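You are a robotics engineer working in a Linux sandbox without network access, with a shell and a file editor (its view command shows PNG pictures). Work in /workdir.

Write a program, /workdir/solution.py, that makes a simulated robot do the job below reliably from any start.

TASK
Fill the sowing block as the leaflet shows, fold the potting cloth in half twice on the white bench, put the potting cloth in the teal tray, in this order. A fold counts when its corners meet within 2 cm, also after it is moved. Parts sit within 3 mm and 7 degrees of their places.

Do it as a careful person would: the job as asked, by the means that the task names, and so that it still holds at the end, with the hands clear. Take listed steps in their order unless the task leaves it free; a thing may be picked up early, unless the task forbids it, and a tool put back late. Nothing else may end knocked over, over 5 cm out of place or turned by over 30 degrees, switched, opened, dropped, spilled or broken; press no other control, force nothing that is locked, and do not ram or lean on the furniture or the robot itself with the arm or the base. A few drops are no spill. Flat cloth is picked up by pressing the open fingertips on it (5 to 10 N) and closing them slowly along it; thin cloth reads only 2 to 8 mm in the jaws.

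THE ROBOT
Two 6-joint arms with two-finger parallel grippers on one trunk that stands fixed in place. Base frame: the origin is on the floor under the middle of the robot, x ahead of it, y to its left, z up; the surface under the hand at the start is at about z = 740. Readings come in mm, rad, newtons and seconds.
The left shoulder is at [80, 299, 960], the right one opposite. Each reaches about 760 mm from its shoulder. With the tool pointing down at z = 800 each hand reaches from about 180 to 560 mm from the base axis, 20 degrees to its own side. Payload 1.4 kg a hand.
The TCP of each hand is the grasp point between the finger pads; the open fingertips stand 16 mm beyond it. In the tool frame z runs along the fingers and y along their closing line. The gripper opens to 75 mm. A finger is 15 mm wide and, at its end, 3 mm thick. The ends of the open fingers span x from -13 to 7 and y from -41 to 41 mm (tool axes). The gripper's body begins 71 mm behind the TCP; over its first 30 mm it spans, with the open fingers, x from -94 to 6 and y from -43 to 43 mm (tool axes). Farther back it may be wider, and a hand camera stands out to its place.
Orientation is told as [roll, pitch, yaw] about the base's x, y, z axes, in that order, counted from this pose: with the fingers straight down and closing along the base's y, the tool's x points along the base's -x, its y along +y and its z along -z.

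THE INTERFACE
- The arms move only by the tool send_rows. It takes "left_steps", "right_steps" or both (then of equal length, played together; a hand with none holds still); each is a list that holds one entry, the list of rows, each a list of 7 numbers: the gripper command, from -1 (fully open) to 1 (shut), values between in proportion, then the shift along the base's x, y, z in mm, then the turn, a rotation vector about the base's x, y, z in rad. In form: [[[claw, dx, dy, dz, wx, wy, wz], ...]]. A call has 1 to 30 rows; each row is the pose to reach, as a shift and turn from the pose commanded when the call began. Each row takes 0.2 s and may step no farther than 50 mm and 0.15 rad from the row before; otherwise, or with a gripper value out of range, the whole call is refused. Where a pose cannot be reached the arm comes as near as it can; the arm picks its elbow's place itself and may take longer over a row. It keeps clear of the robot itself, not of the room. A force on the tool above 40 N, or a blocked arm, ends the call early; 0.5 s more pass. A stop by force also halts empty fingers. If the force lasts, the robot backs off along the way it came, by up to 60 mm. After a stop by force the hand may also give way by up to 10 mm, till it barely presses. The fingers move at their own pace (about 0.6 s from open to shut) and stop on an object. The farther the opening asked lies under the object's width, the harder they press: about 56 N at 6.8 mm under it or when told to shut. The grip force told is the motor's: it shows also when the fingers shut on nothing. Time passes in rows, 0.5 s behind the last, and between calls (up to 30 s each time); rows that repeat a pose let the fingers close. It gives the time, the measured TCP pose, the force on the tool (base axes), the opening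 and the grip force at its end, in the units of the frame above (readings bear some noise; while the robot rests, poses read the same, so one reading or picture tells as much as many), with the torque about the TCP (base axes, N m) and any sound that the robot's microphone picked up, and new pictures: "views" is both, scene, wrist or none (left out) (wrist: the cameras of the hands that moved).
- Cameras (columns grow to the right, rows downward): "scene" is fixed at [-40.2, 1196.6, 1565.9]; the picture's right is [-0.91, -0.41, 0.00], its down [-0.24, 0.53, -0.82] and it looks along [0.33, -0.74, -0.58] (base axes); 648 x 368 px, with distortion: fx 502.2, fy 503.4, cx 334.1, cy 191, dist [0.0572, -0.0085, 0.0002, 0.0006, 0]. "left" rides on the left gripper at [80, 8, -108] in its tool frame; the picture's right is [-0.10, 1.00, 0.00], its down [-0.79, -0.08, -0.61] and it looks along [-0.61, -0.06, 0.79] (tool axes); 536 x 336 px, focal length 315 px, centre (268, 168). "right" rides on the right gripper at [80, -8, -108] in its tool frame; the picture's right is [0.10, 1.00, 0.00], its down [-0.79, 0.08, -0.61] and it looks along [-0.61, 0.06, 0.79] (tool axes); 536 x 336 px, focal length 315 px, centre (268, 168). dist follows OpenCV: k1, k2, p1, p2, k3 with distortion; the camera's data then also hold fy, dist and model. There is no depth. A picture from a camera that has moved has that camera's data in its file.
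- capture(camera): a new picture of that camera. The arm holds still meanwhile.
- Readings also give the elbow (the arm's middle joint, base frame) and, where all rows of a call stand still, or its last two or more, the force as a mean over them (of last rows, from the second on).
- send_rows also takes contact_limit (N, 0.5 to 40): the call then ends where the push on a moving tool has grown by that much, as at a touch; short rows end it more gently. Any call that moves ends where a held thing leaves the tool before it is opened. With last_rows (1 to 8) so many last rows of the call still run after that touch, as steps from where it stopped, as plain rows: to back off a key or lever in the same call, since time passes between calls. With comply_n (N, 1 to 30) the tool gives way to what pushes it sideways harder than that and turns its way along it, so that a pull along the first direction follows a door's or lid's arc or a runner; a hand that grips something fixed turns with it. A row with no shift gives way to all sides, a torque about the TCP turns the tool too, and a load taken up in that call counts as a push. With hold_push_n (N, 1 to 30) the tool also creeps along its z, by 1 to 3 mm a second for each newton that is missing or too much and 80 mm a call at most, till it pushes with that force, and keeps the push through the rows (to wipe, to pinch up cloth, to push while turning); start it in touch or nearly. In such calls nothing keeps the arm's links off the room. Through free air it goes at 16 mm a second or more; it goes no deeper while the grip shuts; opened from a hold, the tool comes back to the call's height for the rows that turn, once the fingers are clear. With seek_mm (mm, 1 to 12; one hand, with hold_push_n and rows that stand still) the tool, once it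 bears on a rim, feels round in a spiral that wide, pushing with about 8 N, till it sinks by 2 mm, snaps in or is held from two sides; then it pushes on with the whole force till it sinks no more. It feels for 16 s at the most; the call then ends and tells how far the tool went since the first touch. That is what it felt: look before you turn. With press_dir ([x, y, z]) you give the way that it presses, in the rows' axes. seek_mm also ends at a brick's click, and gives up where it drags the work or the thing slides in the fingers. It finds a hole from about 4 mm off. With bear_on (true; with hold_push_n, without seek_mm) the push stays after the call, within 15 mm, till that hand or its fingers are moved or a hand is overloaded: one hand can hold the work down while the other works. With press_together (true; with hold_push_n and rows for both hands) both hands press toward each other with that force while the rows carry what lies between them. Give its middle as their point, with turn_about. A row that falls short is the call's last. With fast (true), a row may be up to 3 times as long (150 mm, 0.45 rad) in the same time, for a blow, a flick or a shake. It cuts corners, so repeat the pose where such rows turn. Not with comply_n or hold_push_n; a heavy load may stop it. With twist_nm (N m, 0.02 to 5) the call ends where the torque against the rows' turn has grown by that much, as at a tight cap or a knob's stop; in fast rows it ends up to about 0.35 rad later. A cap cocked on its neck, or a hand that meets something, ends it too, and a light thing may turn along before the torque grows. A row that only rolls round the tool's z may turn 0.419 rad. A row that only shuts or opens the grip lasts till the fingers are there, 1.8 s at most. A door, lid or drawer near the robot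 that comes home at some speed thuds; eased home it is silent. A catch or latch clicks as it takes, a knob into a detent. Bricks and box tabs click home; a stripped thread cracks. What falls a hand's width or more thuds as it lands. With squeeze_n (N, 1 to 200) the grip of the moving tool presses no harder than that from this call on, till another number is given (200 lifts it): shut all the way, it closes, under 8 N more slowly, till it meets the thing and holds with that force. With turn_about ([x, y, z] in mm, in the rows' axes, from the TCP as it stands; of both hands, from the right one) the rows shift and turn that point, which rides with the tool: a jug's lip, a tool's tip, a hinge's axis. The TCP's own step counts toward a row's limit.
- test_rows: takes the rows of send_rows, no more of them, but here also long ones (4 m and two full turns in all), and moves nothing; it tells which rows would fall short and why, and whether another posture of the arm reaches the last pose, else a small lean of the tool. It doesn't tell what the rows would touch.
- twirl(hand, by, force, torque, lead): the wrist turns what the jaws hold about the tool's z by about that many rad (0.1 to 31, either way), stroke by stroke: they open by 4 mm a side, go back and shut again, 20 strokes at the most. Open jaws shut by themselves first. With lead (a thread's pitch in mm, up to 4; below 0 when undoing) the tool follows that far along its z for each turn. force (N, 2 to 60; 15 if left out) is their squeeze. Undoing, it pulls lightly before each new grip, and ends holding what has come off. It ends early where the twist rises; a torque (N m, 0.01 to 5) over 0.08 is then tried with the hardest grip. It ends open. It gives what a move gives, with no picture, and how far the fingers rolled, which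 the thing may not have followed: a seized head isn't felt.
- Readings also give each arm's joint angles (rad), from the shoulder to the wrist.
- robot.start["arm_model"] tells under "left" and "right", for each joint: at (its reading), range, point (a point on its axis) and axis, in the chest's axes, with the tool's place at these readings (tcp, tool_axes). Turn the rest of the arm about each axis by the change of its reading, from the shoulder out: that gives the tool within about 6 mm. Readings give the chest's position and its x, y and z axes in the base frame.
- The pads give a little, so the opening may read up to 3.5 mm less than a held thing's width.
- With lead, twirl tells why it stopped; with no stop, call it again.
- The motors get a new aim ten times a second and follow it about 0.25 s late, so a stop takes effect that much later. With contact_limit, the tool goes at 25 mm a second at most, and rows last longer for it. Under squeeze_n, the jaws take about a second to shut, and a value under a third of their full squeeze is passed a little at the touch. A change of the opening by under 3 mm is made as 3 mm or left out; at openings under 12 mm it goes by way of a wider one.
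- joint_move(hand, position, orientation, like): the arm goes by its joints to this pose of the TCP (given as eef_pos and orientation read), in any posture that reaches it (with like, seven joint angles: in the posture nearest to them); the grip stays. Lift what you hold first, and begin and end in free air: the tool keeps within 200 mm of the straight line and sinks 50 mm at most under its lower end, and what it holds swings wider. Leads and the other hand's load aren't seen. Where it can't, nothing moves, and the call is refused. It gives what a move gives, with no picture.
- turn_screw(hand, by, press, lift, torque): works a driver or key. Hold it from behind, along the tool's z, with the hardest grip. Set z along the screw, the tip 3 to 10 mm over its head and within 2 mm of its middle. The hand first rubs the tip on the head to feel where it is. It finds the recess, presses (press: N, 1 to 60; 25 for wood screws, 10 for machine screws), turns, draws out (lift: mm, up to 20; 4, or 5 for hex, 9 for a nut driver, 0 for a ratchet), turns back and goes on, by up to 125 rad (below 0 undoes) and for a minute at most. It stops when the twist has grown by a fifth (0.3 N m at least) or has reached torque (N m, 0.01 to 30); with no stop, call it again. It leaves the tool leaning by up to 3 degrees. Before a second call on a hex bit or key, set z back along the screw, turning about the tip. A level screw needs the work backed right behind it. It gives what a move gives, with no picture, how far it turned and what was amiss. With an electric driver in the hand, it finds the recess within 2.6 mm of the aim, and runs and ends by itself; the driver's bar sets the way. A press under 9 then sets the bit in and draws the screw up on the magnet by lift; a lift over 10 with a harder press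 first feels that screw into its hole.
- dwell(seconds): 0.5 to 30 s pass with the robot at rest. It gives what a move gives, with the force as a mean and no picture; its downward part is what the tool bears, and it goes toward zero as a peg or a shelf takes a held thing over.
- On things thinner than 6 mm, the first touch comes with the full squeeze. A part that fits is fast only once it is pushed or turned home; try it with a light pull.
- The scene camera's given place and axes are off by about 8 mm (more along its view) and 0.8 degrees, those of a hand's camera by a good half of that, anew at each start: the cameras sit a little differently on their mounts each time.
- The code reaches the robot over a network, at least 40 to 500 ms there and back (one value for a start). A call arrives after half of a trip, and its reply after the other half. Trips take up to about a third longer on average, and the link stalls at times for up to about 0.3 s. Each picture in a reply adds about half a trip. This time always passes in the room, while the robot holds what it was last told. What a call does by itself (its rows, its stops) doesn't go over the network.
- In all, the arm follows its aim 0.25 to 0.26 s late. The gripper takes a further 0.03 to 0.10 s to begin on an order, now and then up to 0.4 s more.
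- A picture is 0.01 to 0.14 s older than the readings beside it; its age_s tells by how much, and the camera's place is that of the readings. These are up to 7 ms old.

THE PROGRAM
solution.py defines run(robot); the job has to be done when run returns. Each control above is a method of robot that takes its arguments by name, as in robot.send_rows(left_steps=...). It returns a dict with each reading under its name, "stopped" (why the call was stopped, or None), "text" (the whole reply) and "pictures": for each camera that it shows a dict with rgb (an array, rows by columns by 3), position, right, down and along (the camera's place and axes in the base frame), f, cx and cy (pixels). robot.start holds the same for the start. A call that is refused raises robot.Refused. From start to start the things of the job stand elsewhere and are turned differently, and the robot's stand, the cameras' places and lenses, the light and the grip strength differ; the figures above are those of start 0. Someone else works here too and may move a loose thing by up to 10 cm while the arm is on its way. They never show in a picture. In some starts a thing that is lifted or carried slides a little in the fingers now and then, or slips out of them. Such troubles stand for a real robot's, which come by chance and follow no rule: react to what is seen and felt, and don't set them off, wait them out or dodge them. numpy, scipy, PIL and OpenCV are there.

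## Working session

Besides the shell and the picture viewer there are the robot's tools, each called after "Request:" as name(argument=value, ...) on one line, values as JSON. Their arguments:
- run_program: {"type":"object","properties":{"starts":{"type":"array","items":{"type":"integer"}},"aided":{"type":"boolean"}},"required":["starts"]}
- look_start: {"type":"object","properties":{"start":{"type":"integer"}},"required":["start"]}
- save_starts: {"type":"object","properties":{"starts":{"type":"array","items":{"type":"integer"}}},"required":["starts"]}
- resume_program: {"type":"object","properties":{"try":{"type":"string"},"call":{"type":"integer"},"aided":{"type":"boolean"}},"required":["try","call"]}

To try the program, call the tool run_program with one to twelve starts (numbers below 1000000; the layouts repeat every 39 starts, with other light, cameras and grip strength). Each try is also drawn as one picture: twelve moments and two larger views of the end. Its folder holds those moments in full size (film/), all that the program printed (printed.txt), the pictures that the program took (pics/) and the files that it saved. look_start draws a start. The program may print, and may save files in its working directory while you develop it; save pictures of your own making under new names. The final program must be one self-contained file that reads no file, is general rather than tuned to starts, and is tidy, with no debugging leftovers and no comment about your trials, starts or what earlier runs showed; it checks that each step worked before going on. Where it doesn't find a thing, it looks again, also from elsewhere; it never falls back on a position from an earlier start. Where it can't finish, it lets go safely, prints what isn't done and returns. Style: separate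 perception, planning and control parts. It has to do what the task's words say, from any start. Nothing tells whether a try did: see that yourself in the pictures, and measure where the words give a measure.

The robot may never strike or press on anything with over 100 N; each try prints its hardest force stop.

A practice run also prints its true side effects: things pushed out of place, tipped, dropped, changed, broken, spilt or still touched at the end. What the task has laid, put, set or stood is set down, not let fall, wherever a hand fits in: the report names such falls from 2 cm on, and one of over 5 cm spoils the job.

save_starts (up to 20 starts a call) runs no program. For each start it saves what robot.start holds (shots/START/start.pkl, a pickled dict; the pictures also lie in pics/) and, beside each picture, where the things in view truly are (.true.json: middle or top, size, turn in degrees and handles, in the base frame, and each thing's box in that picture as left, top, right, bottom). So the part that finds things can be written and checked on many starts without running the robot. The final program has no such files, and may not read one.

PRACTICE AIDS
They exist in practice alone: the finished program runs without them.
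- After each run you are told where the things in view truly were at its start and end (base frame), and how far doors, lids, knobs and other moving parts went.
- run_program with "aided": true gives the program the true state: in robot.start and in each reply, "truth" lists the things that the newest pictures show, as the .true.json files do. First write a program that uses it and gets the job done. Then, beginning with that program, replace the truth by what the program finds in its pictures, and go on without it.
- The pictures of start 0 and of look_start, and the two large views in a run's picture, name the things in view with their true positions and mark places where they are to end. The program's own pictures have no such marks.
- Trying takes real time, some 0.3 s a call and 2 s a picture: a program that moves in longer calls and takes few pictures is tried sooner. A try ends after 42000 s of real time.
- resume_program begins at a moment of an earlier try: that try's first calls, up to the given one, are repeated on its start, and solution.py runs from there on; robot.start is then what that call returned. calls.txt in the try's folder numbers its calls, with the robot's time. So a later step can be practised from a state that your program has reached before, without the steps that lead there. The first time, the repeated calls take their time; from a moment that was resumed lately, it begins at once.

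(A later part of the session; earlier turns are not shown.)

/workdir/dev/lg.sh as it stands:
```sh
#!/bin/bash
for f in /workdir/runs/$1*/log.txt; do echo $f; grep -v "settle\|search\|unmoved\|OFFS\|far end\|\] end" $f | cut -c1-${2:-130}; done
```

```bash
cd /workdir && cat src/78_fold.py src/76_watch.py src/90_run.py
```

```text
class Folding:
    """Folds the cloth twice and takes it to the tray."""

    HOLDING, STAGGER = 0.7, 15.0

    def __init__(self, workplace):
        self.workplace, self.body, self.watch = workplace, workplace.body, Watch(workplace)
        self.arms, self.rigs = self.body.arms, [arm.rig for arm in self.body.arms]
        self.cloth, self.holders, self.hauls = None, [], 0

    def find(self, outline=None, frame=None):
        """See where the cloth is now, which is expected in a new frame if one is given. A new shape may not have come about."""
        before = (self.cloth.outline, self.cloth.frame if outline or frame is None else frame)
        self.cloth = self.watch.find_cloth(*[(outline, frame)] * bool(outline), before)

    def hover(self, courses, gaps):
        """Bring the hands above the cloth, one after the other, and down to the second pose of their courses."""
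        for arm in self.arms:
            if len(courses) > 1 or arm not in courses:
                self.workplace.park(arm)
        for (arm, course), gap in zip(courses.items(), gaps):
            self.body.travel(arm, arm.rig.joints_for(course[0]), gap)
        if not self.body.follow_all({arm: course[1:2] for arm, course in courses.items()}, 20, rest=1):
            raise Setback("the hands do not get down to the cloth")
        if not self.watch.unmoved(courses, self.cloth):
            raise Setback("the cloth is not where it was")

    def carry(self, courses, step, **options):
        """Move the hands that have gripped the cloth, and check that they still have it."""
        self.holders = list(courses)
        done = self.body.follow_all(courses, step, **options)
        if min(arm.gap for arm in courses) < self.HOLDING:
            raise Setback("the cloth is not in the fingers")
        if not done and not self.body.follow_all({arm: course[-1:] for arm, course in courses.items()}, step / 2, **options):
            raise Setback("the hands are stopped on their way")

    def let_go(self, gap=25.0):
        arms, self.holders = self.holders, []
        self.body.play({arm: arm.wanted[None] for arm in arms}, dict.fromkeys(arms, gap), rest=1, touching=True)
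        self.body.follow_all({arm: leaving(arm.goal) for arm in arms}, 12)

    def back_off(self):
        """Lower and let go whatever the hands still have of the cloth, and raise them."""
        if self.holders:
            drop = min(apply(arm.goal, Hand.TIP * UP)[2] for arm in self.holders) - Tray.RIM - 5
            self.body.follow_all({arm: [shifted(arm.goal, -max(drop, 0) * UP)] for arm in self.holders}, 12, touching=True)
            self.let_go()
        self.body.follow_all({arm: [shifted(arm.goal, max(CARRY_HEIGHT + 15 - arm.goal[2, 3], 0) * UP)] for arm in self.arms}, 15)

    def persist(self, step, complaint):
        """Repeat a step, which is told the number of the attempt, till it tells that it is done."""
        for attempt in range(11):
            try:
                if step(attempt):
                    return
            except Setback as setback:
                say('SETBACK',setback); SHOT('setback')  # DEV
                self.back_off()
                self.find()
        raise Failure(complaint)

    def check_corners(self):
        if self.cloth.stagger > self.STAGGER:
            raise Failure("the corners of the cloth do not meet")

    def slide(self, goal, leeway):
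        """Take the cloth toward a place and yaw, as far as an arm can, and see where it has got to."""
        slide, strain = best_slide(self.watch.site, self.rigs, self.cloth, goal, leeway)
        say('slide',self.rigs.index(slide.rig),round(strain,1),np.round(goal/np.array([1,1,DEG])),np.round(np.delete(slide.values,[3,4])/[1,1,DEG,1,1,DEG,DEG,DEG]))  # DEV
        if strain > 2.5:
            raise Failure("no hand can shift the cloth")
        arm = self.arms[self.rigs.index(slide.rig)]
        ends = slide.tools(slide.values, np.array([0.0, 1.0]))
        tools = slide.tools(slide.values, np.linspace(0, 1, len(poses_between(*ends, 7, 0.06)) + 1))
        self.hover({arm: shifted(tools[0], np.outer([110, 45], UP))}, [Hand.OPEN])
        press = Press.onto(self.body, {arm: tools[0]}, 6)
        press.slide(arm, tools)
        press.ease()
        self.back_off()
        self.find(frame=slide.frames(slide.values, np.array([slide.FOLLOWED]))[0])
        SHOT('slid')  # DEV

    def worth_sliding(self, strain, goal, leeway):
        """Whether the cloth should go to a better place, rather than be worked on with this strain."""
        off = goal - place_of(self.cloth.frame)
        return strain > 2.5 or (np.abs([*off[:2], wrap(off[2])]) > leeway).any()

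    def drape(self, drape):
        def courses(stations):
            return dict(zip(self.arms, drape.tools(drape.values, stations)))

        self.hover(courses(drape.STATIONS[:2]), [drape.GAP] * 2)
        Press.onto(self.body, {arm: course[0] for arm, course in courses(drape.STATIONS[2:3]).items()}, drape.FORCE).pinch_up()
        lift = drape.between(2, (12,))
        self.carry(courses(lift[:1]), 8, touching=True, rest=1)
        self.carry(courses(np.r_[lift[1:], drape.between(3, (22,))]), 45)
        self.carry(courses(drape.between(4, (3, 3, 4, 12, 3))), 45)
        self.let_go()

    def fold_once(self):
        def step(attempt):
            drape = Drape(self.watch.site, self.rigs, self.cloth)
            strain = drape.plan()
            say('drape',round(strain,1),np.round(drape.values/np.r_[1,1,[DEG]*11]).astype(int).tolist())  # DEV
            if strain > 1 + min(0.2 * attempt, 1) or abs(place_of(self.cloth.frame)[2]) > 13 * DEG:
                self.slide(np.array([max(self.watch.edge + 180, 460), -40, 0]), [15, 100, 8 * DEG])
            else:
                self.drape(drape)
                self.find(Cloth.STRIP, drape.strip)
                SHOT('fold')  # DEV
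            return self.cloth.outline is Cloth.STRIP

        self.cloth = self.watch.survey()
        SHOT('start')  # DEV
        self.persist(step, "the open cloth does not get folded")
        self.check_corners()

    def pinch_end(self, flip):
        """Take hold of the strip's end. A bite that is a little too long draws the upper layer in, so it is measured and mended first."""
        for tries_left in (3, 2, 1, 0):
            press = Press.onto(self.body, {arm: flip.tools(flip.values, hand)[flip.ON] for hand, arm in enumerate(self.arms)}, flip.FORCE)
            miss = np.nan_to_num(self.watch.bite(self.arms[0], flip.near) - flip.BITE)
            say('  bite',round(miss,1))  # DEV
            if abs(miss) < 1.6 - 0.2 * tries_left or not tries_left:
                break
            press.ease()
            flip.shift_bite(-0.9 * miss)
        SHOT('press')  # DEV
        press.pinch({arm: partial(flip.closing, hand) for hand, arm in enumerate(self.arms)})

    def flip(self, flip):
        def courses(first, last):
            return {arm: flip.tools(flip.values, hand)[first:last + 1] for hand, arm in enumerate(self.arms)}

        self.hover(courses(flip.ABOVE, flip.NEAR), [pinch.gap for pinch in flip.PINCHES])
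        self.pinch_end(flip)
        self.carry(courses(flip.RAISED, flip.RAISED), 20, touching=True, rest=1)
        SHOT('pinched')  # DEV
        self.carry(courses(flip.RISING, flip.HANGING), 20, rest=1)
        for station in (flip.OVER, flip.DOWN):
            self.carry(courses(station, station), 12, rest=1)
            flip.plan_end(self.watch.far_end(flip.ends(flip.values)[1]))
            say('end',np.round(place_of(flip.far)/[1,1,DEG],1),np.round(flip.values[[10,11,12,19,20,21]]/DEG)); SHOT('in')  # DEV
        self.carry(courses(flip.DOWN, flip.LAID), 15, rest=1)
        SHOT('laid')  # DEV
        self.holders = []
        self.body.follow_all(courses(flip.OPENED, flip.OPENED), 6, dict.fromkeys(self.arms, flip.OPENING), touching=True, rest=1)
        self.body.follow_all(courses(flip.STROKED, flip.STROKED), 8, touching=True, rest=1)
        press = Press(self.body, {arm: course[0] for arm, course in courses(flip.PRESSED, flip.PRESSED).items()}, flip.FORCE)
        SHOT('under')  # DEV
        press.ease()
        self.body.follow_all(courses(flip.CLEAR, flip.CLEAR), 15)

    def fold_again(self):
        def step(attempt):
            flip = Flip(self.watch.site, self.rigs, self.cloth)
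            strain = flip.plan() if abs(wrap(place_of(self.cloth.frame)[2] - goal[2])) < 20 * DEG else np.inf
            say('flip',round(strain,1),strain<99 and np.round(flip.values/np.r_[1,1,DEG,1,[DEG]*18]).astype(int).tolist())  # DEV
            if strain > 0.8 + 0.15 * attempt and self.worth_sliding(strain, goal, leeway):
                self.slide(goal, leeway)
            else:
                self.flip(flip)
                self.find(Cloth.PACKET, flip.packet)
                SHOT('fold')  # DEV
            return self.cloth.outline is Cloth.PACKET

        goal, leeway = Flip(self.watch.site, self.rigs, self.cloth).best_place(), [12, 12, 5 * DEG]
        self.persist(step, "the cloth does not get folded a second time")
        self.check_corners()

    def haul(self, haul):
        arm, tools = self.workplace.right, haul.tools(haul.values)
        self.hover({arm: tools[:haul.ON]}, [haul.GAP])
        on, shut = tools[[haul.ON, haul.SHUT]]
        self.body.follow(arm, [shifted(on, 5 * UP)], 10, rest=1)
        self.body.settle(arm, shifted(on, 5 * UP), Hand.TIP * UP, 1.5, 2)
        self.body.follow(arm, [on], 5, touching=True)
        closing = nudged(on, np.outer(np.linspace(0.1, 1, 10), twist_between(on, shut)))
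        SHOT('beak')  # DEV
        self.body.play({arm: arm.rig.joints_for(closing)}, {arm: 0.0}, rest=4, touching=True, squeeze_n=5)
        self.holders, self.hauls = [arm], self.hauls + 1
        if self.body.grip(arm, 0.0) < haul.THINNEST:
            raise Setback("the fold is not in the fingers")
        SHOT('gripped')  # DEV
        self.carry({arm: tools[haul.RAISED:haul.OVER]}, 12)
        self.carry({arm: tools[haul.OVER:]}, 12)
        SHOT('in')  # DEV
        self.let_go(haul.OPENING)

    def pat(self):
        arm, pat = self.workplace.right, Pat(self.watch.site, self.rigs[1], self.cloth)
        if pat.plan() < 2:
            tools = pat.tools(pat.values)
            self.hover({arm: tools}, [pat.GAP])
            Press.onto(self.body, {arm: tools[-1]}, pat.FORCE).ease()
            self.back_off()
        SHOT('patted')  # DEV

    def put_away(self):
        def step(attempt):
            if self.watch.in_tray(self.cloth):
                self.pat()
                return True
            haul = Haul(self.watch.site, self.rigs[1], self.cloth, self.hauls)
            strain = haul.plan()
            say('haul',round(strain,1),np.round(haul.values/np.r_[1,1,DEG,1,[DEG]*5]).astype(int).tolist())  # DEV
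            goal, leeway = Haul(self.watch.site, self.rigs[1], self.cloth).best_place(), [20, 20, 6 * DEG]
            if strain > 1 + min(0.25 * attempt, 1) and self.worth_sliding(strain, goal, leeway):
                self.slide(goal, leeway)
            else:
                self.haul(haul)
                self.find(frame=haul.ends(haul.values)[1])
                SHOT('tray')  # DEV
            return False

        self.persist(step, "the cloth does not get into the tray")
        self.check_corners()


class Watch:
    """Keeps track of the cloth, the tray and the bench's front edge with the right camera."""

    AREA = grid_of(np.arange(190, 760, 30), np.arange(-620, 200, 30), [BENCH])

    def __init__(self, workplace):
        self.workplace, self.body, self.arm = workplace, workplace.body, workplace.right
        self.edge, self.tray = TRUNK_HALF[0], None

    @property
    def site(self):
        return Site(self.edge, self.workplace.block, self.tray.frame @ pose_of((BENCH - Cloth.TOP) * UP))

    def chart(self, views, height=Cloth.TOP + 1):
        block = apply(self.workplace.block, Block.hull())
        return Chart([(view, self.workplace.usable(view) * view.free_of([block, *view.other])) for view in views], height)

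    def look_over(self, points, count, taken=()):
        workplace, arm = self.workplace, self.arm
        workplace.park(workplace.left)
        postures = workplace.lookouts[arm].covering(points, 0.0, count, [view.joints for view in taken], steep=1.0)
        return [workplace.look_from(arm, joints) for joints in shortest_tour(arm.joints, postures)]

    def search(self, name, find, points, views, needed):
        """Look till enough of an outline is seen: around where it was last, or else all over the bench."""
        for _ in range(4):
            views += self.look_over(points, 3, views)
            trace = find(views)
            say('  search',name,trace and (place_of(trace.frame)/[1,1,DEG],trace.seen,round(trace.misfit,1)))  # DEV
            if trace is not None and trace.seen >= needed:
                return trace
            points = self.AREA if trace is None else trace.points
        if trace is None or trace.seen < 0.5:
            raise Failure(f"the {name} was not found")
        return trace

    def find_tray(self, views=()):
        def find(views):
            chart = self.chart(views, Tray.RIM)
            return chart.find(chart.teal, Tray.OUTER, self.edge)

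        self.tray = self.search("teal tray", find, self.AREA if self.tray is None else self.tray.points, list(views), 0.7)

    def find_cloth(self, *guesses):
        """The cloth, which is expected as one of these pairs of an outline and a frame."""
        def find(views):
            chart = self.chart(views)
            traces = [chart.find(chart.cloth, outline, self.edge, None if outline is Cloth.OPEN else heading(frame[:3, 0]))
                      for outline, frame in guesses]
            return min(filter(None, traces), key=lambda trace: trace.misfit, default=None)

        outline, frame = guesses[0]
        cloth = self.search("potting cloth", find, apply(frame, outline.points * 1.15), [], 0.85)
        if cloth.misfit > 8:
            raise Failure("the cloth lies crumpled")
        return cloth

    def survey(self):
        """Find the edge and the tray; gives the open cloth."""
        views = self.look_over(self.AREA, 4)
        views += self.look_over(self.AREA[(self.AREA[:, 0] < 380) & (self.AREA[:, 1] > -400)], 2, views)
        self.edge = self.chart(views).front_edge()
        self.find_tray(views)
        chart = self.chart(views)
        cloth = chart.find(chart.cloth, Cloth.OPEN, self.edge)
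        return self.find_cloth((Cloth.OPEN, frame_at([450, 0], 0) if cloth is None else cloth.frame))

    def in_tray(self, cloth):
        self.find_tray()
        return (np.abs(apply(np.linalg.inv(self.tray.frame), cloth.points)[:, :2]) < Tray.INNER + 12).all()

    def bite(self, arm, corner):
        """How far from the hem a hand's inner fingertip presses, near the frame at the strip's open corner; not a number if unseen."""
        chart = self.chart([self.body.look(arm)])
        tips = apply(np.linalg.inv(corner) @ arm.pose, grid_of([0], [-arm.gap / 2, arm.gap / 2], [Hand.TIP]))
        return tips[:, 0].max() + chart.borders(chart.cloth, apply(corner, [[0, -35, 0]]), -corner[None, :3, 0], 18)[0]

    def far_end(self, frame):
        """The frame at the open corner of the strip's far end, which is expected near this one, seen past the holding hands."""
        chart = self.chart([self.body.look(arm) for arm in self.body.arms])
        end = chart.fit(chart.cloth, Cloth.END, frame @ pose_of([*-Cloth.END.half, 0]))
        say('  far end',np.round(end.offsets))  # DEV
        if np.isnan(end.offsets[:10].reshape(2, 5)).sum(1).max() > 3:
            return frame
        hem, side = np.nan_to_num(end.offsets[[[3, 4], [5, 6]]]).mean(1)
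        return end.frame @ pose_of([*Cloth.END.half + [hem, side], 0])

    def unmoved(self, arms, cloth):
        """Whether the hovering hands' cameras show the cloth where it was traced. Raised folds hide what is behind them."""
        normals, height = cloth.outline.normals @ cloth.frame[:3, :3].T, cloth.outline.height
        verdicts = []
        for view in map(self.body.look, arms):
            chart, rays = self.chart([view]), cloth.points - view.camera[:3, 3]
            hidden = np.maximum((rays * normals).sum(1, keepdims=True), 0) * height / -rays[:, 2:]
            inside, outside = cloth.points - (9 + height / 3) * normals, cloth.points + (12 + hidden) * normals
            wrong = np.r_[chart.at(chart.bare, inside) > 0.5, chart.at(chart.cloth, outside) > 0.8]
            verdicts.extend(wrong[chart.at(chart.seen, np.r_[inside, outside]) > 0.99])
        say('  unmoved',sum(verdicts),len(verdicts))  # DEV
        return sum(verdicts) < max(3, 0.15 * len(verdicts))


def run(robot):
    workplace = Workplace(robot)
    filling, folding = Filling(workplace), Folding(workplace)
    steps = {"fill the sowing block": (filling.run, filling.back_off),
             "fold the cloth in half": (folding.fold_once, folding.back_off),
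             "fold it in half again": (folding.fold_again, folding.back_off),
             "put the cloth in the teal tray": (folding.put_away, folding.back_off)}
    for count, (step, back_off) in enumerate(steps.values()):
        try:
            step()
        except Exception as trouble:
            say('FAILED',traceback.format_exc())  # DEV
            print(f"Stopped: {trouble}. Not done: {'; '.join(list(steps)[count:])}.")
            back_off()
            break
    else:
        print("Done: the block is filled, and the cloth lies in the tray, folded twice.")
    for arm in workplace.body.arms:
        workplace.park(arm)
```

```bash
cd /workdir && cat src/46_folds.py
```

```text
# ======================================================================================================
# Planning: work on the cloth
# ======================================================================================================

def border_of(low, high, count=7):
    """Points around a level rectangle."""
    points = grid_of(np.linspace(low[0], high[0], count), np.linspace(low[1], high[1], count), [0])
    return points[(np.isin(points[:, 0], (low[0], high[0]))) | np.isin(points[:, 1], (low[1], high[1]))]


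class Site:
    """The bench's front edge and the things around the cloth: the filled block, the tray, the leaflet and what stands at the back."""

    def __init__(self, edge, block, tray):
        self.edge, self.tray = edge, tray
        foot = [max(block[0, 3] + 80, edge + 415), block[1, 3] - 325, BENCH]
        leaning = pose_of(foot, about(1, 20 * DEG)) @ pose_of([100, 400, 100])
        self.boxes = {"block": (block, np.r_[Block.HALF, 72]), "tray": (tray, np.r_[Tray.OUTER.half, Tray.RIM - BENCH]),
                      "leaflet": (leaning, np.array([100, 400, 200])), "back": (pose_of([edge + 640, 0, BENCH]), np.array([100, 900, 150]))}

    def room(self, points, names=None):
        distances = [box_distance(apply(np.linalg.inv(pose), points), half)
                     for name, (pose, half) in self.boxes.items() if names is None or name in names]
        return np.minimum.reduce(distances)

    def hand_room(self, points):
        """A hand may also reach into the tray."""
        inside = (Tray.INNER - np.abs(apply(np.linalg.inv(self.tray), points)[..., :2])).min(-1)
        return np.minimum(self.room(points, ("block", "leaflet", "back")), np.maximum(self.room(points, ("tray",)), inside))

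    def strains(self, rig, tools, gap):
        """How far tool poses go past the comfortable limits of an arm and its surroundings; 2 is too far."""
        kinematics, joints = rig.kinematics, rig.joints_for(tools, 1)
        past = np.maximum(kinematics.LIMITS[:, 0] + [0.05, 0.05, 0.2, 0.05, 0.05, 0.07] - joints, joints - kinematics.LIMITS[:, 1] + 0.06)
        past[..., 2] += (joints[..., 2] == 0) * np.linalg.norm((kinematics.forward(joints) - tools)[..., :3, 3], axis=-1) / 25
        balls = Hand.balls(gap)
        balls = np.r_[balls[:-3:3], balls[-3:]]
        centres = apply(tools, balls[:, :3])
        room = np.minimum(self.hand_room(centres), np.where(balls[:, 2] < -10, centres[..., 2] - BENCH + 6, np.inf)) - balls[:, 3]
        others = np.stack([(14 - body_clearance(kinematics, joints, Hand.OPEN)) / 4, (12 - room.min(-1)) / 4], -1)
        return np.maximum(np.concatenate([past / [0.02, 0.02, 0.08, 0.025, 0.02, 0.025], others], -1), 0), joints


def best_values(rate, seeds, steps):
    """Least squares over stacked trials; rate gives strains and dislikes. Returns values and their worst strain."""
    def misses(trials):
        return np.concatenate([part.reshape(len(trials), -1) for part in rate(trials)], 1)

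    def slopes(values):
        table = misses(values + np.r_[np.zeros((1, len(steps))), np.diag(steps * 0.02)])
        return (table[1:] - table[0]).T / (steps * 0.02)

    fits = [least_squares(lambda values: misses(values[None])[0], seed, slopes, x_scale=steps, max_nfev=40, ftol=1e-3) for seed in seeds]
    values = min(fits, key=lambda fit: fit.cost).x
    return values, rate(values[None])[0].max()


def leaving(tool):
    """The way out of the laid cloth: back along the fingers, then up."""
    back = tool @ pose_of([0, 0, -35])
    return np.stack([back, shifted(back, 85 * UP)], -3)


def finger_tools(frames, offsets, lean, tilt, facing):
    """Tool poses that close along the x of level frames, with one fingertip at their origin and the grasp point so far ahead of it.

    lean points the fingers along x, tilt points them along y times facing.
    """
    leaning = frames[..., :3, :3] @ about(1, -lean)
    tips = frames[..., :3, 3] + leaning[..., 0] * np.asarray(offsets)[..., None]
    return Hand.on_tips(tips, leaning @ about(2, facing * np.pi / 2) @ about(1, np.pi - tilt))


def stacked(parts):
    """The parts of a rating side by side, one row for each trial, counting only what is above zero."""
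    return np.concatenate([np.maximum(part, 0).reshape(len(part), -1) for part in parts], 1)


class Pat:
    """A hand presses the packet's corners flat in the tray, since the pinch leaves the top one curled up.

    The values of a plan are the hand's yaw, tilt and lean.
    """

    GAP, FORCE, INSET = 6.0, 10.0, (11, 8)

    def __init__(self, site, rig, packet):
        border = apply(np.linalg.inv(packet.frame), packet.points)
        self.site, self.rig, self.spot = site, rig, apply(packet.frame, [*(border[[4, 5], [0, 1]] - self.INSET), 9])

    def tools(self, values):
        """Above the spot, near it and on it."""
        axes = about(2, values[..., 0]) @ about(0, values[..., 2]) @ about(1, np.pi - values[..., 1])
        return Hand.on_tips(self.spot + np.outer([110, 45, 0], UP), np.repeat(axes[..., None, :, :], 3, -3))

    def plan(self):
        """Finds the most upright hand that the arm can bring there; gives its worst strain."""
        def rate(values):
            return stacked([self.site.strains(self.rig, self.tools(values), self.GAP)[0]]), (values - liked) / leeway

        liked, leeway = np.r_[heading(self.spot - self.rig.kinematics.base), 0, 0], np.array([60, 30, 25]) * DEG
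        self.values, strain = best_values(rate, liked + leeway * np.array([[0, 0.7, 0], [1, 0.5, 0], [-1, 0.5, 0]]), leeway)
        return strain


class Drape:
    """The first fold: both hands pinch up a ridge across the cloth, lift it till the halves hang, and lay these down trailing.

    The ridge's frame has y along the ridge and x toward the trailing halves. The values of a plan are the place and
    yaw of that frame at the end and, for both hands, the tilt along the ridge at the pinch and afterwards, and the
    lean toward the trailing cloth when lifted, at touchdown and at the end.
    """

    GAP, FORCE, OFFSETS = 46.0, 12.0, (126, -134)
    # Share of the way to the laying frame, x in it, height, step apart, share of the second tilt and of the three leans.
    STATIONS = np.array([[0, 0, 110, 40, 0, 0, 0, 0], [0, 0, 45, 0, 0, 0, 0, 0], [0, 0, 0, 0, 0, 0, 0, 0], [0, 0, 192, 0, 0.2, 1, 0, 0],
                         [1, 213, 192, 0, 1, 0, 1, 0], [1, 213, 157, 0, 1, 0, 1, 0], [1, 203, 127, 0, 1, 0, 0.9, 0.1],
                         [1, 153, 122, 0, 1, 0, 0.7, 0.3], [1, 20, 22, 0, 1, 0, 0, 1], [1, 0, 8, 0, 1, 0, 0, 1]])

    def __init__(self, site, rigs, cloth):
        self.site, self.rigs, self.ridge = site, rigs, place_of(cloth.frame @ Cloth.MIDDLE)

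    def between(self, first, counts):
        """So many stations on each leg from the given station on."""
        legs = zip(self.STATIONS[first:], self.STATIONS[first + 1:], counts)
        return np.concatenate([np.linspace(start, end, count + 1)[1:] for start, end, count in legs])

    def frames(self, values, stations):
        share = stations[:, 0]
        end = values[..., None, :3] + about(2, values[..., 2])[..., None, :, 0] * (stations[:, 1] / np.maximum(share, 1e-9))[:, None]
        frames = frame_at(self.ridge + (end - self.ridge) * share[:, None], self.ridge[2] + wrap(end[..., 2] - self.ridge[2]) * share)
        return shifted(frames, stations[:, 2:3] * UP)

    def tools(self, values, stations):
        frames, courses = self.frames(values, stations), []
        for hand, offset in enumerate(self.OFFSETS):
            tilts, leans = values[..., 3 + hand:7:2], values[..., 7 + hand::2]
            tilt = tilts[..., :1] + (tilts[..., 1:] - tilts[..., :1]) * stations[:, 4]
            spots = frames @ pose_of(np.outer(offset + np.sign(offset) * stations[:, 3], [0, 1, 0]))
            courses.append(finger_tools(spots, 0.0, leans @ stations[:, 5:8].T, tilt, -np.sign(offset)))
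        return courses

    def strains(self, values):
        stations = np.r_[self.STATIONS[:1], self.between(0, (1, 1, 2, 5, 1, 1, 1, 2, 1))]
        parts, balls = [], []
        for rig, tools in zip(self.rigs, self.tools(values, stations)):
            strains, joints = self.site.strains(rig, np.concatenate([tools, leaving(tools[:, -1])], 1), self.GAP)
            parts.append(strains)
            balls.append(arm_balls(rig.kinematics, joints))
        frames, (length, width) = self.frames(values, stations), Cloth.OPEN.half
        hanging = apply(frames[:, 4:10], grid_of([0], np.linspace(-width, width, 7), [14 - length]))
        swept = apply(frames[:, -1], border_of([-10, -width], [self.STATIONS[4, 1] + 15, width], 9))
        laid = apply(frames[:, -1], border_of([-10, -width], [length - 10, width], 2))
        return stacked([*parts, (18 - room_between(*balls)) / 4, (25 - self.site.room(hanging, ("block", "leaflet"))) / 10,
                        (6 - self.site.room(swept)) / 12, (self.site.edge + 4 - laid[..., 0]) / 8])

    def plan(self):
        """Finds the values nearest to the liked ones that the arms can carry out; gives their worst strain.

        The folded cloth should come to lie where there is room to turn it.
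        """
        def rate(values):
            lack = np.linalg.norm(Cloth.STRIP.half) + 12 - self.site.room(values[:, 1:2] * [0, 1, 0] + [liked[0] + 100, -20, BENCH], ("block", "tray"))
            return self.strains(values), np.c_[(values - liked) / leeway, (values[:, 5:7] - values[:, 3:5]) / (3 * DEG), np.maximum(lack, 0) / 15]

        liked = np.r_[max(self.site.edge + 30, 320), -60, np.array([0, 12, 12, 12, 12, 0, 0, 0, 0, 20, 20]) * DEG]
        leeway = np.r_[20, 70, np.array([6, 6, 6, 8, 8, 10, 10, 10, 10, 8, 8]) * DEG]
        self.values, strain = best_values(rate, liked + leeway * np.array([[0], [0.7], [-0.7]]), leeway)
        return strain

    @property
    def strip(self):
        """The frame of the folded cloth."""
        return frame_at(self.values, self.values[2]) @ pose_of([Cloth.STRIP.half[0] - 12, 0, 0])


@dataclass
class Pinch:
    """How a hand takes the strip's end. Its inner finger stands still on the cloth while the outer one closes on it.

    outer is where that finger starts, counted from the hem, and drop how much lower it runs; inset is counted from
    the strip's side, and slack is how far the hand then gives way toward the other.
    """

    facing: int
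    gap: float
    outer: float
    drop: float
    inset: float
    slack: float
    tilt: float

    @property
    def inner(self):
        return self.outer + self.gap


class Flip:
    """The second fold: both hands take the strip's near end, draw it up and lay it over onto the far end.

    The left hand has the open corner, the right one grips beside the first fold. Their outer fingers start on the
    bench and push the hems ahead of them, so that both layers buckle into the jaws. This takes up a little more of the
    upper layer, which would slip if the strip were dragged at once, so the end is first peeled up. After the laying
    the outer fingers stroke the pinched end out and press it down.

    The frames of the two ends lie at their open corners, with x away from the robot. The values of a plan are the
    near frame's place and yaw, the x in it where the end hangs, and for both hands the turn, lean and tilt at the
    pinch, in the hang and at the end.
    """

    PINCHES = (Pinch(-1, 46, -6.8, 1.3, 17, 0, 22 * DEG), Pinch(1, 44, -5, 0, 23, 6, 12 * DEG))
    FORCE, BITE, CREEP, OVERSHOOT, ASIDE, OPENING = 15.0, 36.6, 4.0, 8.0, 0.5, 30.0
    ABOVE, NEAR, ON, SHUT, RAISED, RISING, HANGING, OVER, DOWN, LAID, OPENED, STROKED, PRESSED, CLEAR = range(14)

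    def __init__(self, site, rigs, strip):
        self.site, self.rigs, self.far = site, rigs, None
        border = apply(np.linalg.inv(strip.frame), strip.points)
        self.near = strip.frame @ pose_of([border[4, 0], border[5, 1], 0], about(2, -90 * DEG))
        self.to_strip = np.linalg.inv(self.near) @ strip.frame
        sides = -self.PINCHES[0].inset, border[10, 0] - border[4, 0] + self.PINCHES[1].inset
        self.stations = [self.stations_of(*hand) for hand in zip(self.PINCHES, border[5, 1] - border[[5, 9], 1], sides)]

    def stations_of(self, pinch, hem, y):
        """Rows of frame (near, hang, far), the inner fingertip's x, y and z in it, gap, stage and share of the stage's lean."""
        x, gap, inside, length = hem + pinch.inner, pinch.gap, y + pinch.slack, Cloth.STRIP.half[1]
        crease, radius, stroked = self.OVERSHOOT - length, length - 12 - x, self.OPENING + self.OVERSHOOT - 11 - hem
        return np.array([
            [0, x, y - 25 * pinch.facing, 110, gap, 0, 1], [0, x, y, 45, gap, 0, 1], [0, x, y, 2, gap, 0, 1], [0, x + self.CREEP, y, 2, 0, 0, 1],
            [0, x + 16, inside, 18, 0, 0.1, 1], [0, x + 48, inside, 60, 0, 0.3, 1], [1, 0, inside, 170 - x, 0, 1, 1],
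            [2, crease + 0.25 * radius, inside, 0.97 * radius, 0, 1.35, 1], [2, crease + 0.8 * radius, inside, 0.58 * radius, 0, 1.7, 1],
            [2, self.OVERSHOOT - x, inside, 8, 0, 2, 1], [2, self.OVERSHOOT - x + 10, inside, 12, self.OPENING, 2, 0.2],
            *([2, stroked, inside, z, self.OPENING, 2, 0.2] for z in (12, 6, 90))])

    def ends(self, values):
        """The near frame and the far one. Till it is seen, the far end is expected where the hanging strip drags it."""
        near = frame_at(values, values[..., 2])
        return near, near @ pose_of((values[..., 3:4] + 221) * [1, 0, 0]) if self.far is None else np.broadcast_to(self.far, near.shape)

    def tools(self, values, hand, stations=None):
        pinch, stations = self.PINCHES[hand], self.stations[hand] if stations is None else stations
        (near, far), (which, _, _, _, gap, stage, share) = self.ends(values), stations.T
        hang = near[..., None, :, :] @ pose_of((values[..., 3:4] * which)[..., None] * [1, 0, 0])
        frames = np.where(which[:, None, None] < 2, hang, (far @ pose_of([0, self.ASIDE, 0]))[..., None, :, :])
        weights = np.maximum(1 - np.abs(stage[:, None] - np.arange(3)), 0)
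        turn, lean, tilt = np.moveaxis(weights @ values[..., 4 + 9 * hand:13 + 9 * hand].reshape(values.shape[:-1] + (3, 3)), -1, 0)
        lean = lean * share + weights[:, 0] * np.arctan(pinch.drop / np.maximum(gap, 12))
        return finger_tools(frames @ pose_of(stations[:, 1:4], about(2, turn)), -gap / 2, lean, tilt, pinch.facing)

    def shift_bite(self, shift):
        """Let the left hand take hold so much farther from the hem."""
        self.stations[0][:self.HANGING, 1] += shift

    def closing(self, hand, gaps):
        """The planned tool poses on the cloth at these gaps."""
        start, end = self.stations[hand][[self.ON, self.SHUT]]
        return self.tools(self.values, hand, end + np.outer(np.asarray(gaps) / self.PINCHES[hand].gap, start - end))

    def strains(self, values):
        tools = [self.tools(values, hand) for hand in (0, 1)]
        parts, joints = zip(*(self.site.strains(rig, course, self.OPENING) for rig, course in zip(self.rigs, tools)))
        arms = room_between(*(arm_balls(rig.kinematics, way) for rig, way in zip(self.rigs, joints)))
        balls = Hand.balls(20)[:-1]
        hands = room_between(*((apply(course[:, 1:], balls[:, :3]), balls[:, 3]) for course in tools))
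        crease = apply(self.ends(values)[1], grid_of([-2 * Cloth.PACKET.half[0]], [0, -2 * Cloth.PACKET.half[1]], [0]))
        return stacked([*parts, (12 - arms) / 4, (14 - hands) / 2, (self.site.edge + 12 - crease[..., 0]) / 8])

    def solve(self, liked, leeway, free, strains):
        """Finds the free values nearest to the liked ones that the arms can carry out; gives their worst strain."""
        def filled(chosen):
            values = np.tile(liked, (len(chosen), 1))
            values[:, free] = chosen
            return values

        def rate(chosen):
            values = filled(chosen)
            return strains(values), np.c_[(values - liked) / leeway, (values[:, [12, 21]] - values[:, [6, 15]]) / (5 * DEG)]

        chosen, strain = best_values(rate, [liked[free]], leeway[free])
        self.values = filled(chosen[None])[0]
        return strain

    def preferences(self, place):
        """The liked values with the near frame at a place, their leeway, and which of them may vary anywhere."""
        angles = [[0, lean * DEG, pinch.tilt] for pinch in self.PINCHES for lean in (0, -5, -30)]
        leeway = np.r_[25, 60, 10 * DEG, 25, np.tile([3, 3, 6, 10, 15, 6, 6, 6, 6], 2) * DEG]
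        return np.r_[place, -45, np.ravel(angles)], leeway, np.setdiff1d(np.arange(3, 22), [5, 14])

    def plan(self):
        """For the strip as it lies."""
        return self.solve(*self.preferences(place_of(self.near)), self.strains)

    def plan_end(self, far):
        """Anew from the hang on, for a far end that has been seen."""
        self.far = far
        return self.solve(self.values, self.preferences(np.zeros(3))[1], np.r_[10:13, 19:22], self.strains)

    def best_place(self):
        """The strip's place and yaw where the flip works best."""
        def strains(values):
            border = apply(self.ends(values)[0] @ self.to_strip, border_of(-Cloth.STRIP.half, Cloth.STRIP.half, 9))
            return stacked([self.strains(values), (15 - self.site.room(border)) / 12, (self.site.edge + 40 - border[..., 0]) / 10])

        liked, leeway, free = self.preferences([360, -20, 0])
        self.solve(liked, leeway, np.r_[:3, free], strains)
        return place_of(self.ends(self.values)[0] @ self.to_strip)

    @property
    def packet(self):
        """The frame of the folded cloth."""
        return self.ends(self.values)[1] @ pose_of([*-Cloth.PACKET.half, 0])


class Slide:
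    """One hand presses its open fingertips on the cloth and takes it along an arc over the bench.

    The spot is chosen so that a plain pull there gives the wanted turn, since a twist makes the layers slip. The
    fingertips stay on all layers and off the springy folds, and a strip must not buckle under the bench's friction.
    The values of a plan are the cloth's place and yaw at the end, its place at the start, the spot and the hand's
    yaw in the cloth's frame, and the hand's tilt at the start and at the end.
    """

    FOLLOWED = 0.85

    def __init__(self, site, rig, cloth):
        self.site, self.rig, self.place, self.half = site, rig, place_of(cloth.frame), cloth.outline.half
        folded = np.array([cloth.outline is not Cloth.OPEN, cloth.outline is Cloth.PACKET])
        self.low, self.high = 30 + 15 * folded - self.half, self.half - 30
        self.frail = cloth.outline is Cloth.STRIP
        self.border = border_of(-self.half, self.half, 9)
        self.needed = np.minimum(self.rooms(cloth.frame), [10, 0])
        self.patches = grid_of(np.arange(-5, 6, 2) / 6, np.arange(-11, 12, 2) / 12) * self.half @ [1, 1j]

    def frames(self, values, shares):
        turn = wrap(values[..., 2:3] - self.place[2])
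        chord = ((values[..., :2] - values[..., 3:5]) @ [1, 1j])[..., None]
        part = chord * np.exp(0.5j * turn * (shares - 1)) * shares * np.sinc(shares * turn / 2 / np.pi) / np.sinc(turn / 2 / np.pi)
        return frame_at(values[..., None, 3:5] + np.stack([part.real, part.imag], -1), self.place[2] + turn * shares)

    def tools(self, values, shares):
        hands = self.frames(values, shares) @ pose_of(values[..., None, 5:8] * [1, 1, 0], about(2, values[..., 7:8]))
        tilt = values[..., 8:9] + (values[..., 9:] - values[..., 8:9]) * shares
        return Hand.on_tips(hands[..., :3, 3], hands[..., :3, :3] @ about(1, np.pi - tilt))

    def rooms(self, frames):
        """How far the cloth's border is from the things around it and from the bench's edge."""
        border = apply(frames, self.border)
        return np.stack([self.site.room(border), border[..., 0] - self.site.edge], -1)

    def friction(self, values):
        """Each patch's share of the friction on the cloth, as a complex number in the cloth's frame."""
        turn = wrap(values[:, 2:3] - self.place[2])
        way = (values[:, :2] - values[:, 3:5]) @ [[1], [1j]] * np.exp(-1j * (self.place[2] + turn / 2)) / np.sinc(turn / 2 / np.pi)
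        slips = way + 1j * turn * self.patches
        return -slips / np.hypot(np.abs(slips), 10) / len(self.patches)

    def load(self, values):
        """The pull and the twist that the fingertips must give."""
        friction, levers = self.friction(values), self.patches - values[:, 5:7] @ [[1], [1j]]
        return -friction.sum(1), -(levers.conj() * friction).imag.sum(1)

    def buckling(self, values):
        """How much too hard a strip is twisted, and pushed together on its open and its folded side, in cuts each way from the spot."""
        friction, levers = self.friction(values)[:, None], self.patches - 1j * (values[:, 6:7] + [0, 50, 0, -50])[..., None]
        beyond = np.clip(6 * levers.imag / self.half[1] + 0.5, 0, 1) - [[0], [0], [1], [1]]
        push, bend = -2.5 * (beyond * friction.imag).sum(2), 3 / self.half[0] * (beyond * (levers.conj() * friction).imag).sum(2)
        return np.c_[((push - bend).max(1) - 0.6) / 0.25, ((push + bend).max(1) - 1.7) / 0.25, (np.abs(self.load(values)[1]) - 44) / 7]

    def strains(self, values, worst_buckling=np.inf):
        shares = np.linspace(0, 1, 6)
        tools = self.tools(values, shares)
        arm = self.site.strains(self.rig, np.concatenate([tools, shifted(tools[:, [0, -1]], 110 * UP)], 1), Hand.OPEN)[0]
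        tips = values[:, None, 5:7] + about(2, values[:, 7])[:, None, :2, 1] * [[39], [-39]]
        return stacked([arm, (self.low - tips) / 4, (tips - self.high) / 4, self.frail * np.minimum(self.buckling(values), worst_buckling),
                        (self.needed - self.rooms(self.frames(values, shares))) / [8, 25]])

    def dislikes(self, values):
        """The twist, how far the fingertips are from the cloth's leading side, and how far a strip must first go fold ahead."""
        (pull, twist), before = self.load(values), (self.place[:2] - values[:, 3:5]) @ about(2, self.place[2])[:2, 0]
        behind = 0.8 * self.half.min() * np.abs(pull) - (values[:, 5:7] @ [1, -1j] * pull).real
        return np.c_[twist / 25, behind / 70, self.frail * np.maximum(before - 20, 0) / 12]

    def plan(self, goal, leeway, start_leeway):
        """The plan that comes nearest to the goal's place and yaw; gives its cost and its worst strain."""
        def rate(values):
            return self.strains(values), np.c_[(values[:, :5] - liked) / leeway, self.dislikes(values), values[:, 8:] / (35 * DEG)]

        liked, leeway = np.r_[goal, self.place[:2]], np.r_[leeway, start_leeway, start_leeway]
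        facing = heading((goal[:2] + self.place[:2]) / 2 - self.rig.kinematics.base[:2]) - self.place[2] - wrap(goal[2] - self.place[2]) / 2
        seeds = [np.r_[liked, 0, y, facing + swing, 0.2, 0.2] for y in self.half[1] * np.array([-0.4, 0.4]) for swing in (0, -0.8, 0.8)]
        self.values = best_values(rate, seeds, np.r_[leeway, 30, 30, 0.3, 0.2, 0.2])[0]
        return sum((part**2).sum() for part in rate(self.values[None])), self.strains(self.values[None], 2.4).max()


def best_slide(site, rigs, cloth, goal, leeway):
    """The better arm's next slide toward the goal, and its worst strain.

    Where the way is tight, the cloth is only taken roughly there, or first to a place from which that can be done.
    """
    def best(aim, leeway, start_leeway=0.1):
        slides = [Slide(site, rig, cloth) for rig in rigs]
        ratings = [slide.plan(aim, leeway, start_leeway) for slide in slides]
        return slides[ratings.index(min(ratings))], min(ratings)[1]

    rough = [40, 60, leeway[2]]
    for slack in (leeway, rough):
        slide, strain = best(goal, slack)
        if strain < 1.3:
            return slide, strain
    later, easier = best(goal, rough, 50)
    if easier < strain - 0.4 and np.linalg.norm(later.values[3:5] - later.place[:2]) > 12:
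        return min((slide, strain), best(np.r_[later.values[3:5], later.place[2]], leeway), key=lambda pair: pair[1])
    return slide, strain


class Haul:
    """A hand grips the packet across its last fold, raises that edge and trails the rest over the tray's rim.

    The upper finger comes down on the front of the round fold, since behind its crest it would roll up the top layer.
    A fold that slopes like a ramp escapes this grip, so with each miss that finger starts farther back.
    The values of a plan are the packet's place and yaw at the start, how far aside and how turned it ends in the
    tray, and the hand's tilt along the fold and its lean toward the trailing cloth, each at the grip and at the end.
    """

    GAP, OPENING, LEAN, THINNEST = 42.0, 22.0, 40 * DEG, 1.0
    ABOVE, NEAR, ON, SHUT, RAISED, OVER, ACROSS, DOWN, LAID = range(9)
    # Frame (the fold at the start, the packet at the end), the lower fingertip's x and z in it, gap and share of the second angles.
    STATIONS = np.array([[0, -45, 110, GAP, 0], [0, -40, 35, GAP, 0], [0, -26.5, -1, GAP, 0], [0, 11, -1, 0, 0], [0, -9, 65, 0, 0.1],
                         [1, 76, 65, 0, 0.5], [1, -30, 65, 0, 0.9], [1, -68, 30, 0, 1], [1, -72, 12, 0, 1]])

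    def __init__(self, site, rig, packet, misses=0):
        self.site, self.rig, self.start = site, rig, place_of(packet.frame)
        self.fold = pose_of([apply(np.linalg.inv(packet.frame), packet.points[12])[0], 0, 0])
        self.stations = self.STATIONS.copy()
        self.stations[[self.ON, self.SHUT], 1] += np.minimum(misses * np.array([7, 2.5]), [28, 5])
        self.stations[self.SHUT, 2] -= 2 * min(misses, 1)
        self.middle = frame_at(site.tray[:2, 3], (heading(site.tray[:3, 0]) - np.pi / 4) % (np.pi / 2) + np.pi / 4)

    def ends(self, values):
        """The packet's frames at the start and in the tray."""
        return frame_at(values, values[..., 2]), self.middle @ pose_of(values[..., 3:4] * [0, 1, 0], about(2, values[..., 4]))

    def tools(self, values):
        (start, end), (which, x, z, gap, share) = self.ends(values), self.stations.T
        frames = np.where(which[:, None, None] < 1, (start @ self.fold)[..., None, :, :], end[..., None, :, :])
        tilt, lean = (values[..., k:k + 1] + (values[..., k + 1:k + 2] - values[..., k:k + 1]) * share for k in (5, 7))
        return finger_tools(frames @ pose_of(np.c_[x, 0 * x, z]), gap / 2, lean, tilt, -1)

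    def bends(self, values):
        """How far the packet turns on its way to the tray, how far that way runs across it, and its length."""
        start, end = self.ends(values)
        turn, way = wrap(values[:, 2] - heading(end[:, :3, 0])), (start @ self.fold)[:, :3, 3] - apply(end, [self.STATIONS[self.OVER, 1], 0, 0])
        return turn, wrap(heading(way) - values[:, 2] + turn / 2), np.linalg.norm(way, axis=1)

    def strains(self, values):
        tools, (turn, across, length) = self.tools(values), self.bends(values)
        carrying = np.concatenate([tools[:, self.SHUT:], leaving(tools[:, -1])], 1)
        corners = apply(np.linalg.inv(self.site.tray) @ self.ends(values)[1], border_of(-Cloth.PACKET.half, Cloth.PACKET.half, 2))
        return stacked([self.site.strains(self.rig, tools[:, :self.SHUT], self.GAP)[0],
                        self.site.strains(self.rig, carrying, self.OPENING)[0], (np.abs(corners[..., :2]) - Tray.INNER + 8) / 3,
                        (np.abs(turn) - 22 * DEG) / (8 * DEG), (np.abs(across) - 16 * DEG) / (8 * DEG), (length - 170) / 40])

    def solve(self, free, more):
        """Finds the free values nearest to the liked ones, heeding more strains; gives the worst strain."""
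        def rate(chosen):
            values = np.tile(liked, (len(chosen), 1))
            values[:, free] = chosen
            bends = np.transpose(self.bends(values)) - [0, 0, 90]
            dislikes = np.c_[(values - liked) / leeway, (values[:, 6] - values[:, 5]) / (15 * DEG), bends / [15 * DEG, 8 * DEG, 25]]
            return stacked([self.strains(values), *more(values)]), dislikes

        liked, leeway = np.r_[self.start, 0, 0, 0, 0, self.LEAN, 28 * DEG], np.r_[150, 500, 5, 6, np.array([6, 25, 25, 3, 10]) * DEG]
        seed = np.r_[place_of(self.middle @ pose_of([255, 0, 0])), liked[3:]]
        self.values = liked.copy()
        seeds = seed, seed + leeway * [0, 0, 0, 0, 0, 1, 1, 0, -1]
        self.values[free], strain = best_values(rate, [seed[free] for seed in seeds], np.r_[30, 30, 0.2, leeway[3:]][free])
        return strain

    def plan(self):
        """For the packet as it lies."""
        return self.solve(np.arange(3, 9), lambda values: [])

    def best_place(self):
        """The packet's place and yaw where the haul works best."""
        def more(values):
            border = apply(self.ends(values)[0], border_of(-Cloth.PACKET.half, Cloth.PACKET.half))
            return (30 - self.site.room(border)) / 12, (self.site.edge + 25 - border[..., 0]) / 10

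        self.solve(np.arange(9), more)
        return self.values[:3]
```

```bash
cd /workdir/dev && ./lg.sh 120_start348 | grep -v "^  search\|OFFS" | tail -32 | cut -c1-190; echo; ./lg.sh 120_start338 | grep -v "^  search\|OFFS" | tail -34 | cut -c1-190
```

```text
[526 907s] SHOT fold 525 460,117,1 466,-206,1 469,-211,3 456,113,3 top 18 g 24.6 0.0
[526 907s] RESULT S fold 6 at 382 -54 2 | 85,168 78,-155 81,-160 81,164
[526 907s] flip inf False
[526 907s] slide 1 0.1 [ 474. -144.   87.] [ 477. -145.   86.  -39.  -62.    0.    5.    6.]
[535 936s]   short [ 7.61  8.74 -0.  ]
[548 955s] SHOT slid 548 358,1,1 664,-103,1 669,-102,3 361,-4,3 top 17 g 24.6 0.0
[548 955s] RESULT S slid 6 at 491 -130 72 | 85,166 78,-157 80,-162 81,162
[548 955s] flip 0.4 [358, 0, -18, -125, 0, 0, 31, 2, -1, 28, 10, -19, 32, -1, 0, 19, -5, -12, 18, 2, -30, 18]
[562 987s]   bite -2.0
[571 998s]   bite -1.1
[571 998s] SHOT press 571 359,1,1 664,-103,1 669,-102,3 362,-4,3 top 17 g 44.8 43.5
[572 1002s]   pinch [4.2, 6.1]
[574 1005s] SHOT pinched 574 407,-25,19 661,-106,1 666,-105,3 407,-23,22 top 44 g 3.8 3.2
[580 1014s] SHOT in 580 322,4,106 446,-33,1 451,-33,3 323,6,109 top 123 g 3.8 3.2
[585 1020s] SHOT in 585 382,-22,64 446,-33,1 451,-33,3 383,-20,67 top 84 g 3.8 3.2
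[586 1023s] SHOT laid 586 417,-36,15 445,-33,1 450,-32,3 417,-33,17 top 35 g 3.8 3.2
[589 1029s] SHOT under 589 453,-38,3 445,-30,0 450,-29,1 454,-36,2 top 31 g 30.4 30.1
[602 1053s] SHOT fold 601 450,-37,15 446,-30,1 450,-29,3 451,-36,13 top 31 g 30.4 0.0
[602 1053s] RESULT P fold 16 at 352 -90 -18 | 77,80 71,86 74,88 78,81
[611 1070s] haul 12.5 [352, -90, -18, 8, -9, 8, 35, 84, 54]
[611 1070s] slide 1 0.1 [ 311. -156.   96.] [ 310. -164.   96.  -36.   16.    1.    4.    5.]
[620 1096s]   short [  2.39 -10.32  -0.  ]
[632 1115s] SHOT slid 632 238,-82,15 251,-67,1 250,-63,3 251,-66,13 top 31 g 30.4 0.0
[632 1115s] RESULT P slid 25 at 319 -154 82 | 60,90 77,79 80,81 78,80
[641 1129s] haul 0.8 [319, -154, 82, 2, 3, 3, 4, 39, 21]
[647 1142s] SHOT beak 647 238,-82,15 251,-67,1 250,-63,3 251,-66,13 top 31 g 30.4 41.9
[649 1147s] SHOT gripped 649 238,-80,15 252,-65,1 250,-61,3 251,-64,13 top 31 g 30.4 1.6
[651 1155s] SHOT in 651 228,-385,18 238,-372,5 235,-367,7 235,-368,17 top 34 g 30.4 1.6
[662 1176s] SHOT tray 662 228,-385,18 238,-372,5 235,-367,7 235,-368,17 top 34 g 30.4 0.0
[662 1176s] RESULT P tray 22 at 332 -425 103 | 63,91 73,79 79,80 78,81
[682 1208s] SHOT patted 681 228,-385,18 238,-372,5 235,-368,7 235,-368,17 top 34 g 30.4 6.1
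[683 1210s] END

[597 957s] SHOT press 597 345,132,1 668,118,1 671,121,3 349,127,3 top 22 g 44.9 44.5
[598 960s]   pinch [5.5, 10.0]
[600 963s] SHOT pinched 600 401,123,19 670,113,1 670,115,3 400,121,23 top 41 g 3.9 8.6
[606 971s] SHOT in 606 343,128,107 474,136,1 475,138,3 344,125,111 top 125 g 3.9 8.5
[611 977s] SHOT in 611 405,131,64 474,136,1 475,138,3 407,129,68 top 81 g 3.8 8.5
[612 979s] SHOT laid 612 441,132,11 473,137,1 474,139,3 443,130,15 top 35 g 3.9 8.5
[615 985s] SHOT under 615 472,135,3 472,138,0 472,140,1 475,130,2 top 33 g 30.3 30.4
[628 1006s] SHOT fold 627 469,135,13 472,138,1 472,140,3 473,130,13 top 33 g 30.4 0.0
[628 1006s] RESULT P fold 14 at 400 53 2 | 72,80 75,83 75,85 75,75
[637 1019s] haul 8.5 [400, 53, 2, 21, -3, -40, 11, 53, 31]
[637 1019s] slide 1 0.1 [468. -25.  92.] [468. -27.  92. -36.   2.   0.   3.   2.]
[647 1041s]   short [12.82  4.86 -0.  ]
[660 1060s] SHOT slid 660 387,42,13 385,46,1 383,47,3 394,47,13 top 28 g 30.4 0.0
[660 1060s] RESULT P slid 15 at 468 -31 93 | 76,78 80,80 81,82 81,71
[669 1073s] haul 1.1 [468, -31, 93, 0, 0, 5, 5, 38, 21]
[675 1083s] SHOT beak 675 387,42,13 385,46,1 383,47,3 394,47,13 top 28 g 30.4 42.2
[677 1088s] SETBACK the fold is not in the fingers
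[678 1088s] SHOT setback 677 387,42,13 385,46,1 383,47,3 394,47,13 top 30 g 30.4 0.0
[700 1122s] haul 0.8 [466, -32, 90, 1, 2, 7, 6, 39, 21]
[706 1132s] SHOT beak 706 388,43,13 386,47,1 384,48,3 394,48,13 top 28 g 30.4 42.0
[708 1136s] SETBACK the fold is not in the fingers
[709 1136s] SHOT setback 708 387,44,13 386,48,1 384,49,3 394,49,13 top 29 g 30.4 0.0
[731 1170s] haul 0.8 [466, -31, 90, 1, 1, 8, 6, 40, 21]
[737 1180s] SHOT beak 737 387,44,13 386,48,1 384,49,3 394,49,13 top 28 g 30.4 42.0
[739 1185s] SETBACK the fold is not in the fingers
[740 1185s] SHOT setback 739 387,47,13 385,51,1 384,52,3 394,52,13 top 29 g 30.4 0.0
[762 1219s] haul 0.8 [464, -27, 89, 1, 2, 8, 6, 40, 21]
[768 1229s] SHOT beak 768 387,49,13 386,54,1 384,54,3 394,54,13 top 28 g 30.4 41.9
[770 1234s] SHOT gripped 770 380,44,15 380,56,1 378,56,3 387,56,13 top 43 g 30.4 1.8
[772 1241s] SHOT in 772 389,-233,17 399,-204,5 398,-203,7 408,-206,17 top 31 g 30.4 1.8
[784 1262s] SHOT tray 784 389,-233,18 399,-204,5 398,-203,7 408,-206,17 top 30 g 30.4 0.0
[784 1262s] RESULT P tray 33 at 472 -289 86 | 50,87 80,79 81,80 78,70
[830 1331s] SHOT patted 829 388,-233,18 399,-204,5 398,-203,7 408,-206,17 top 30 g 30.4 6.0
[831 1334s] END
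```

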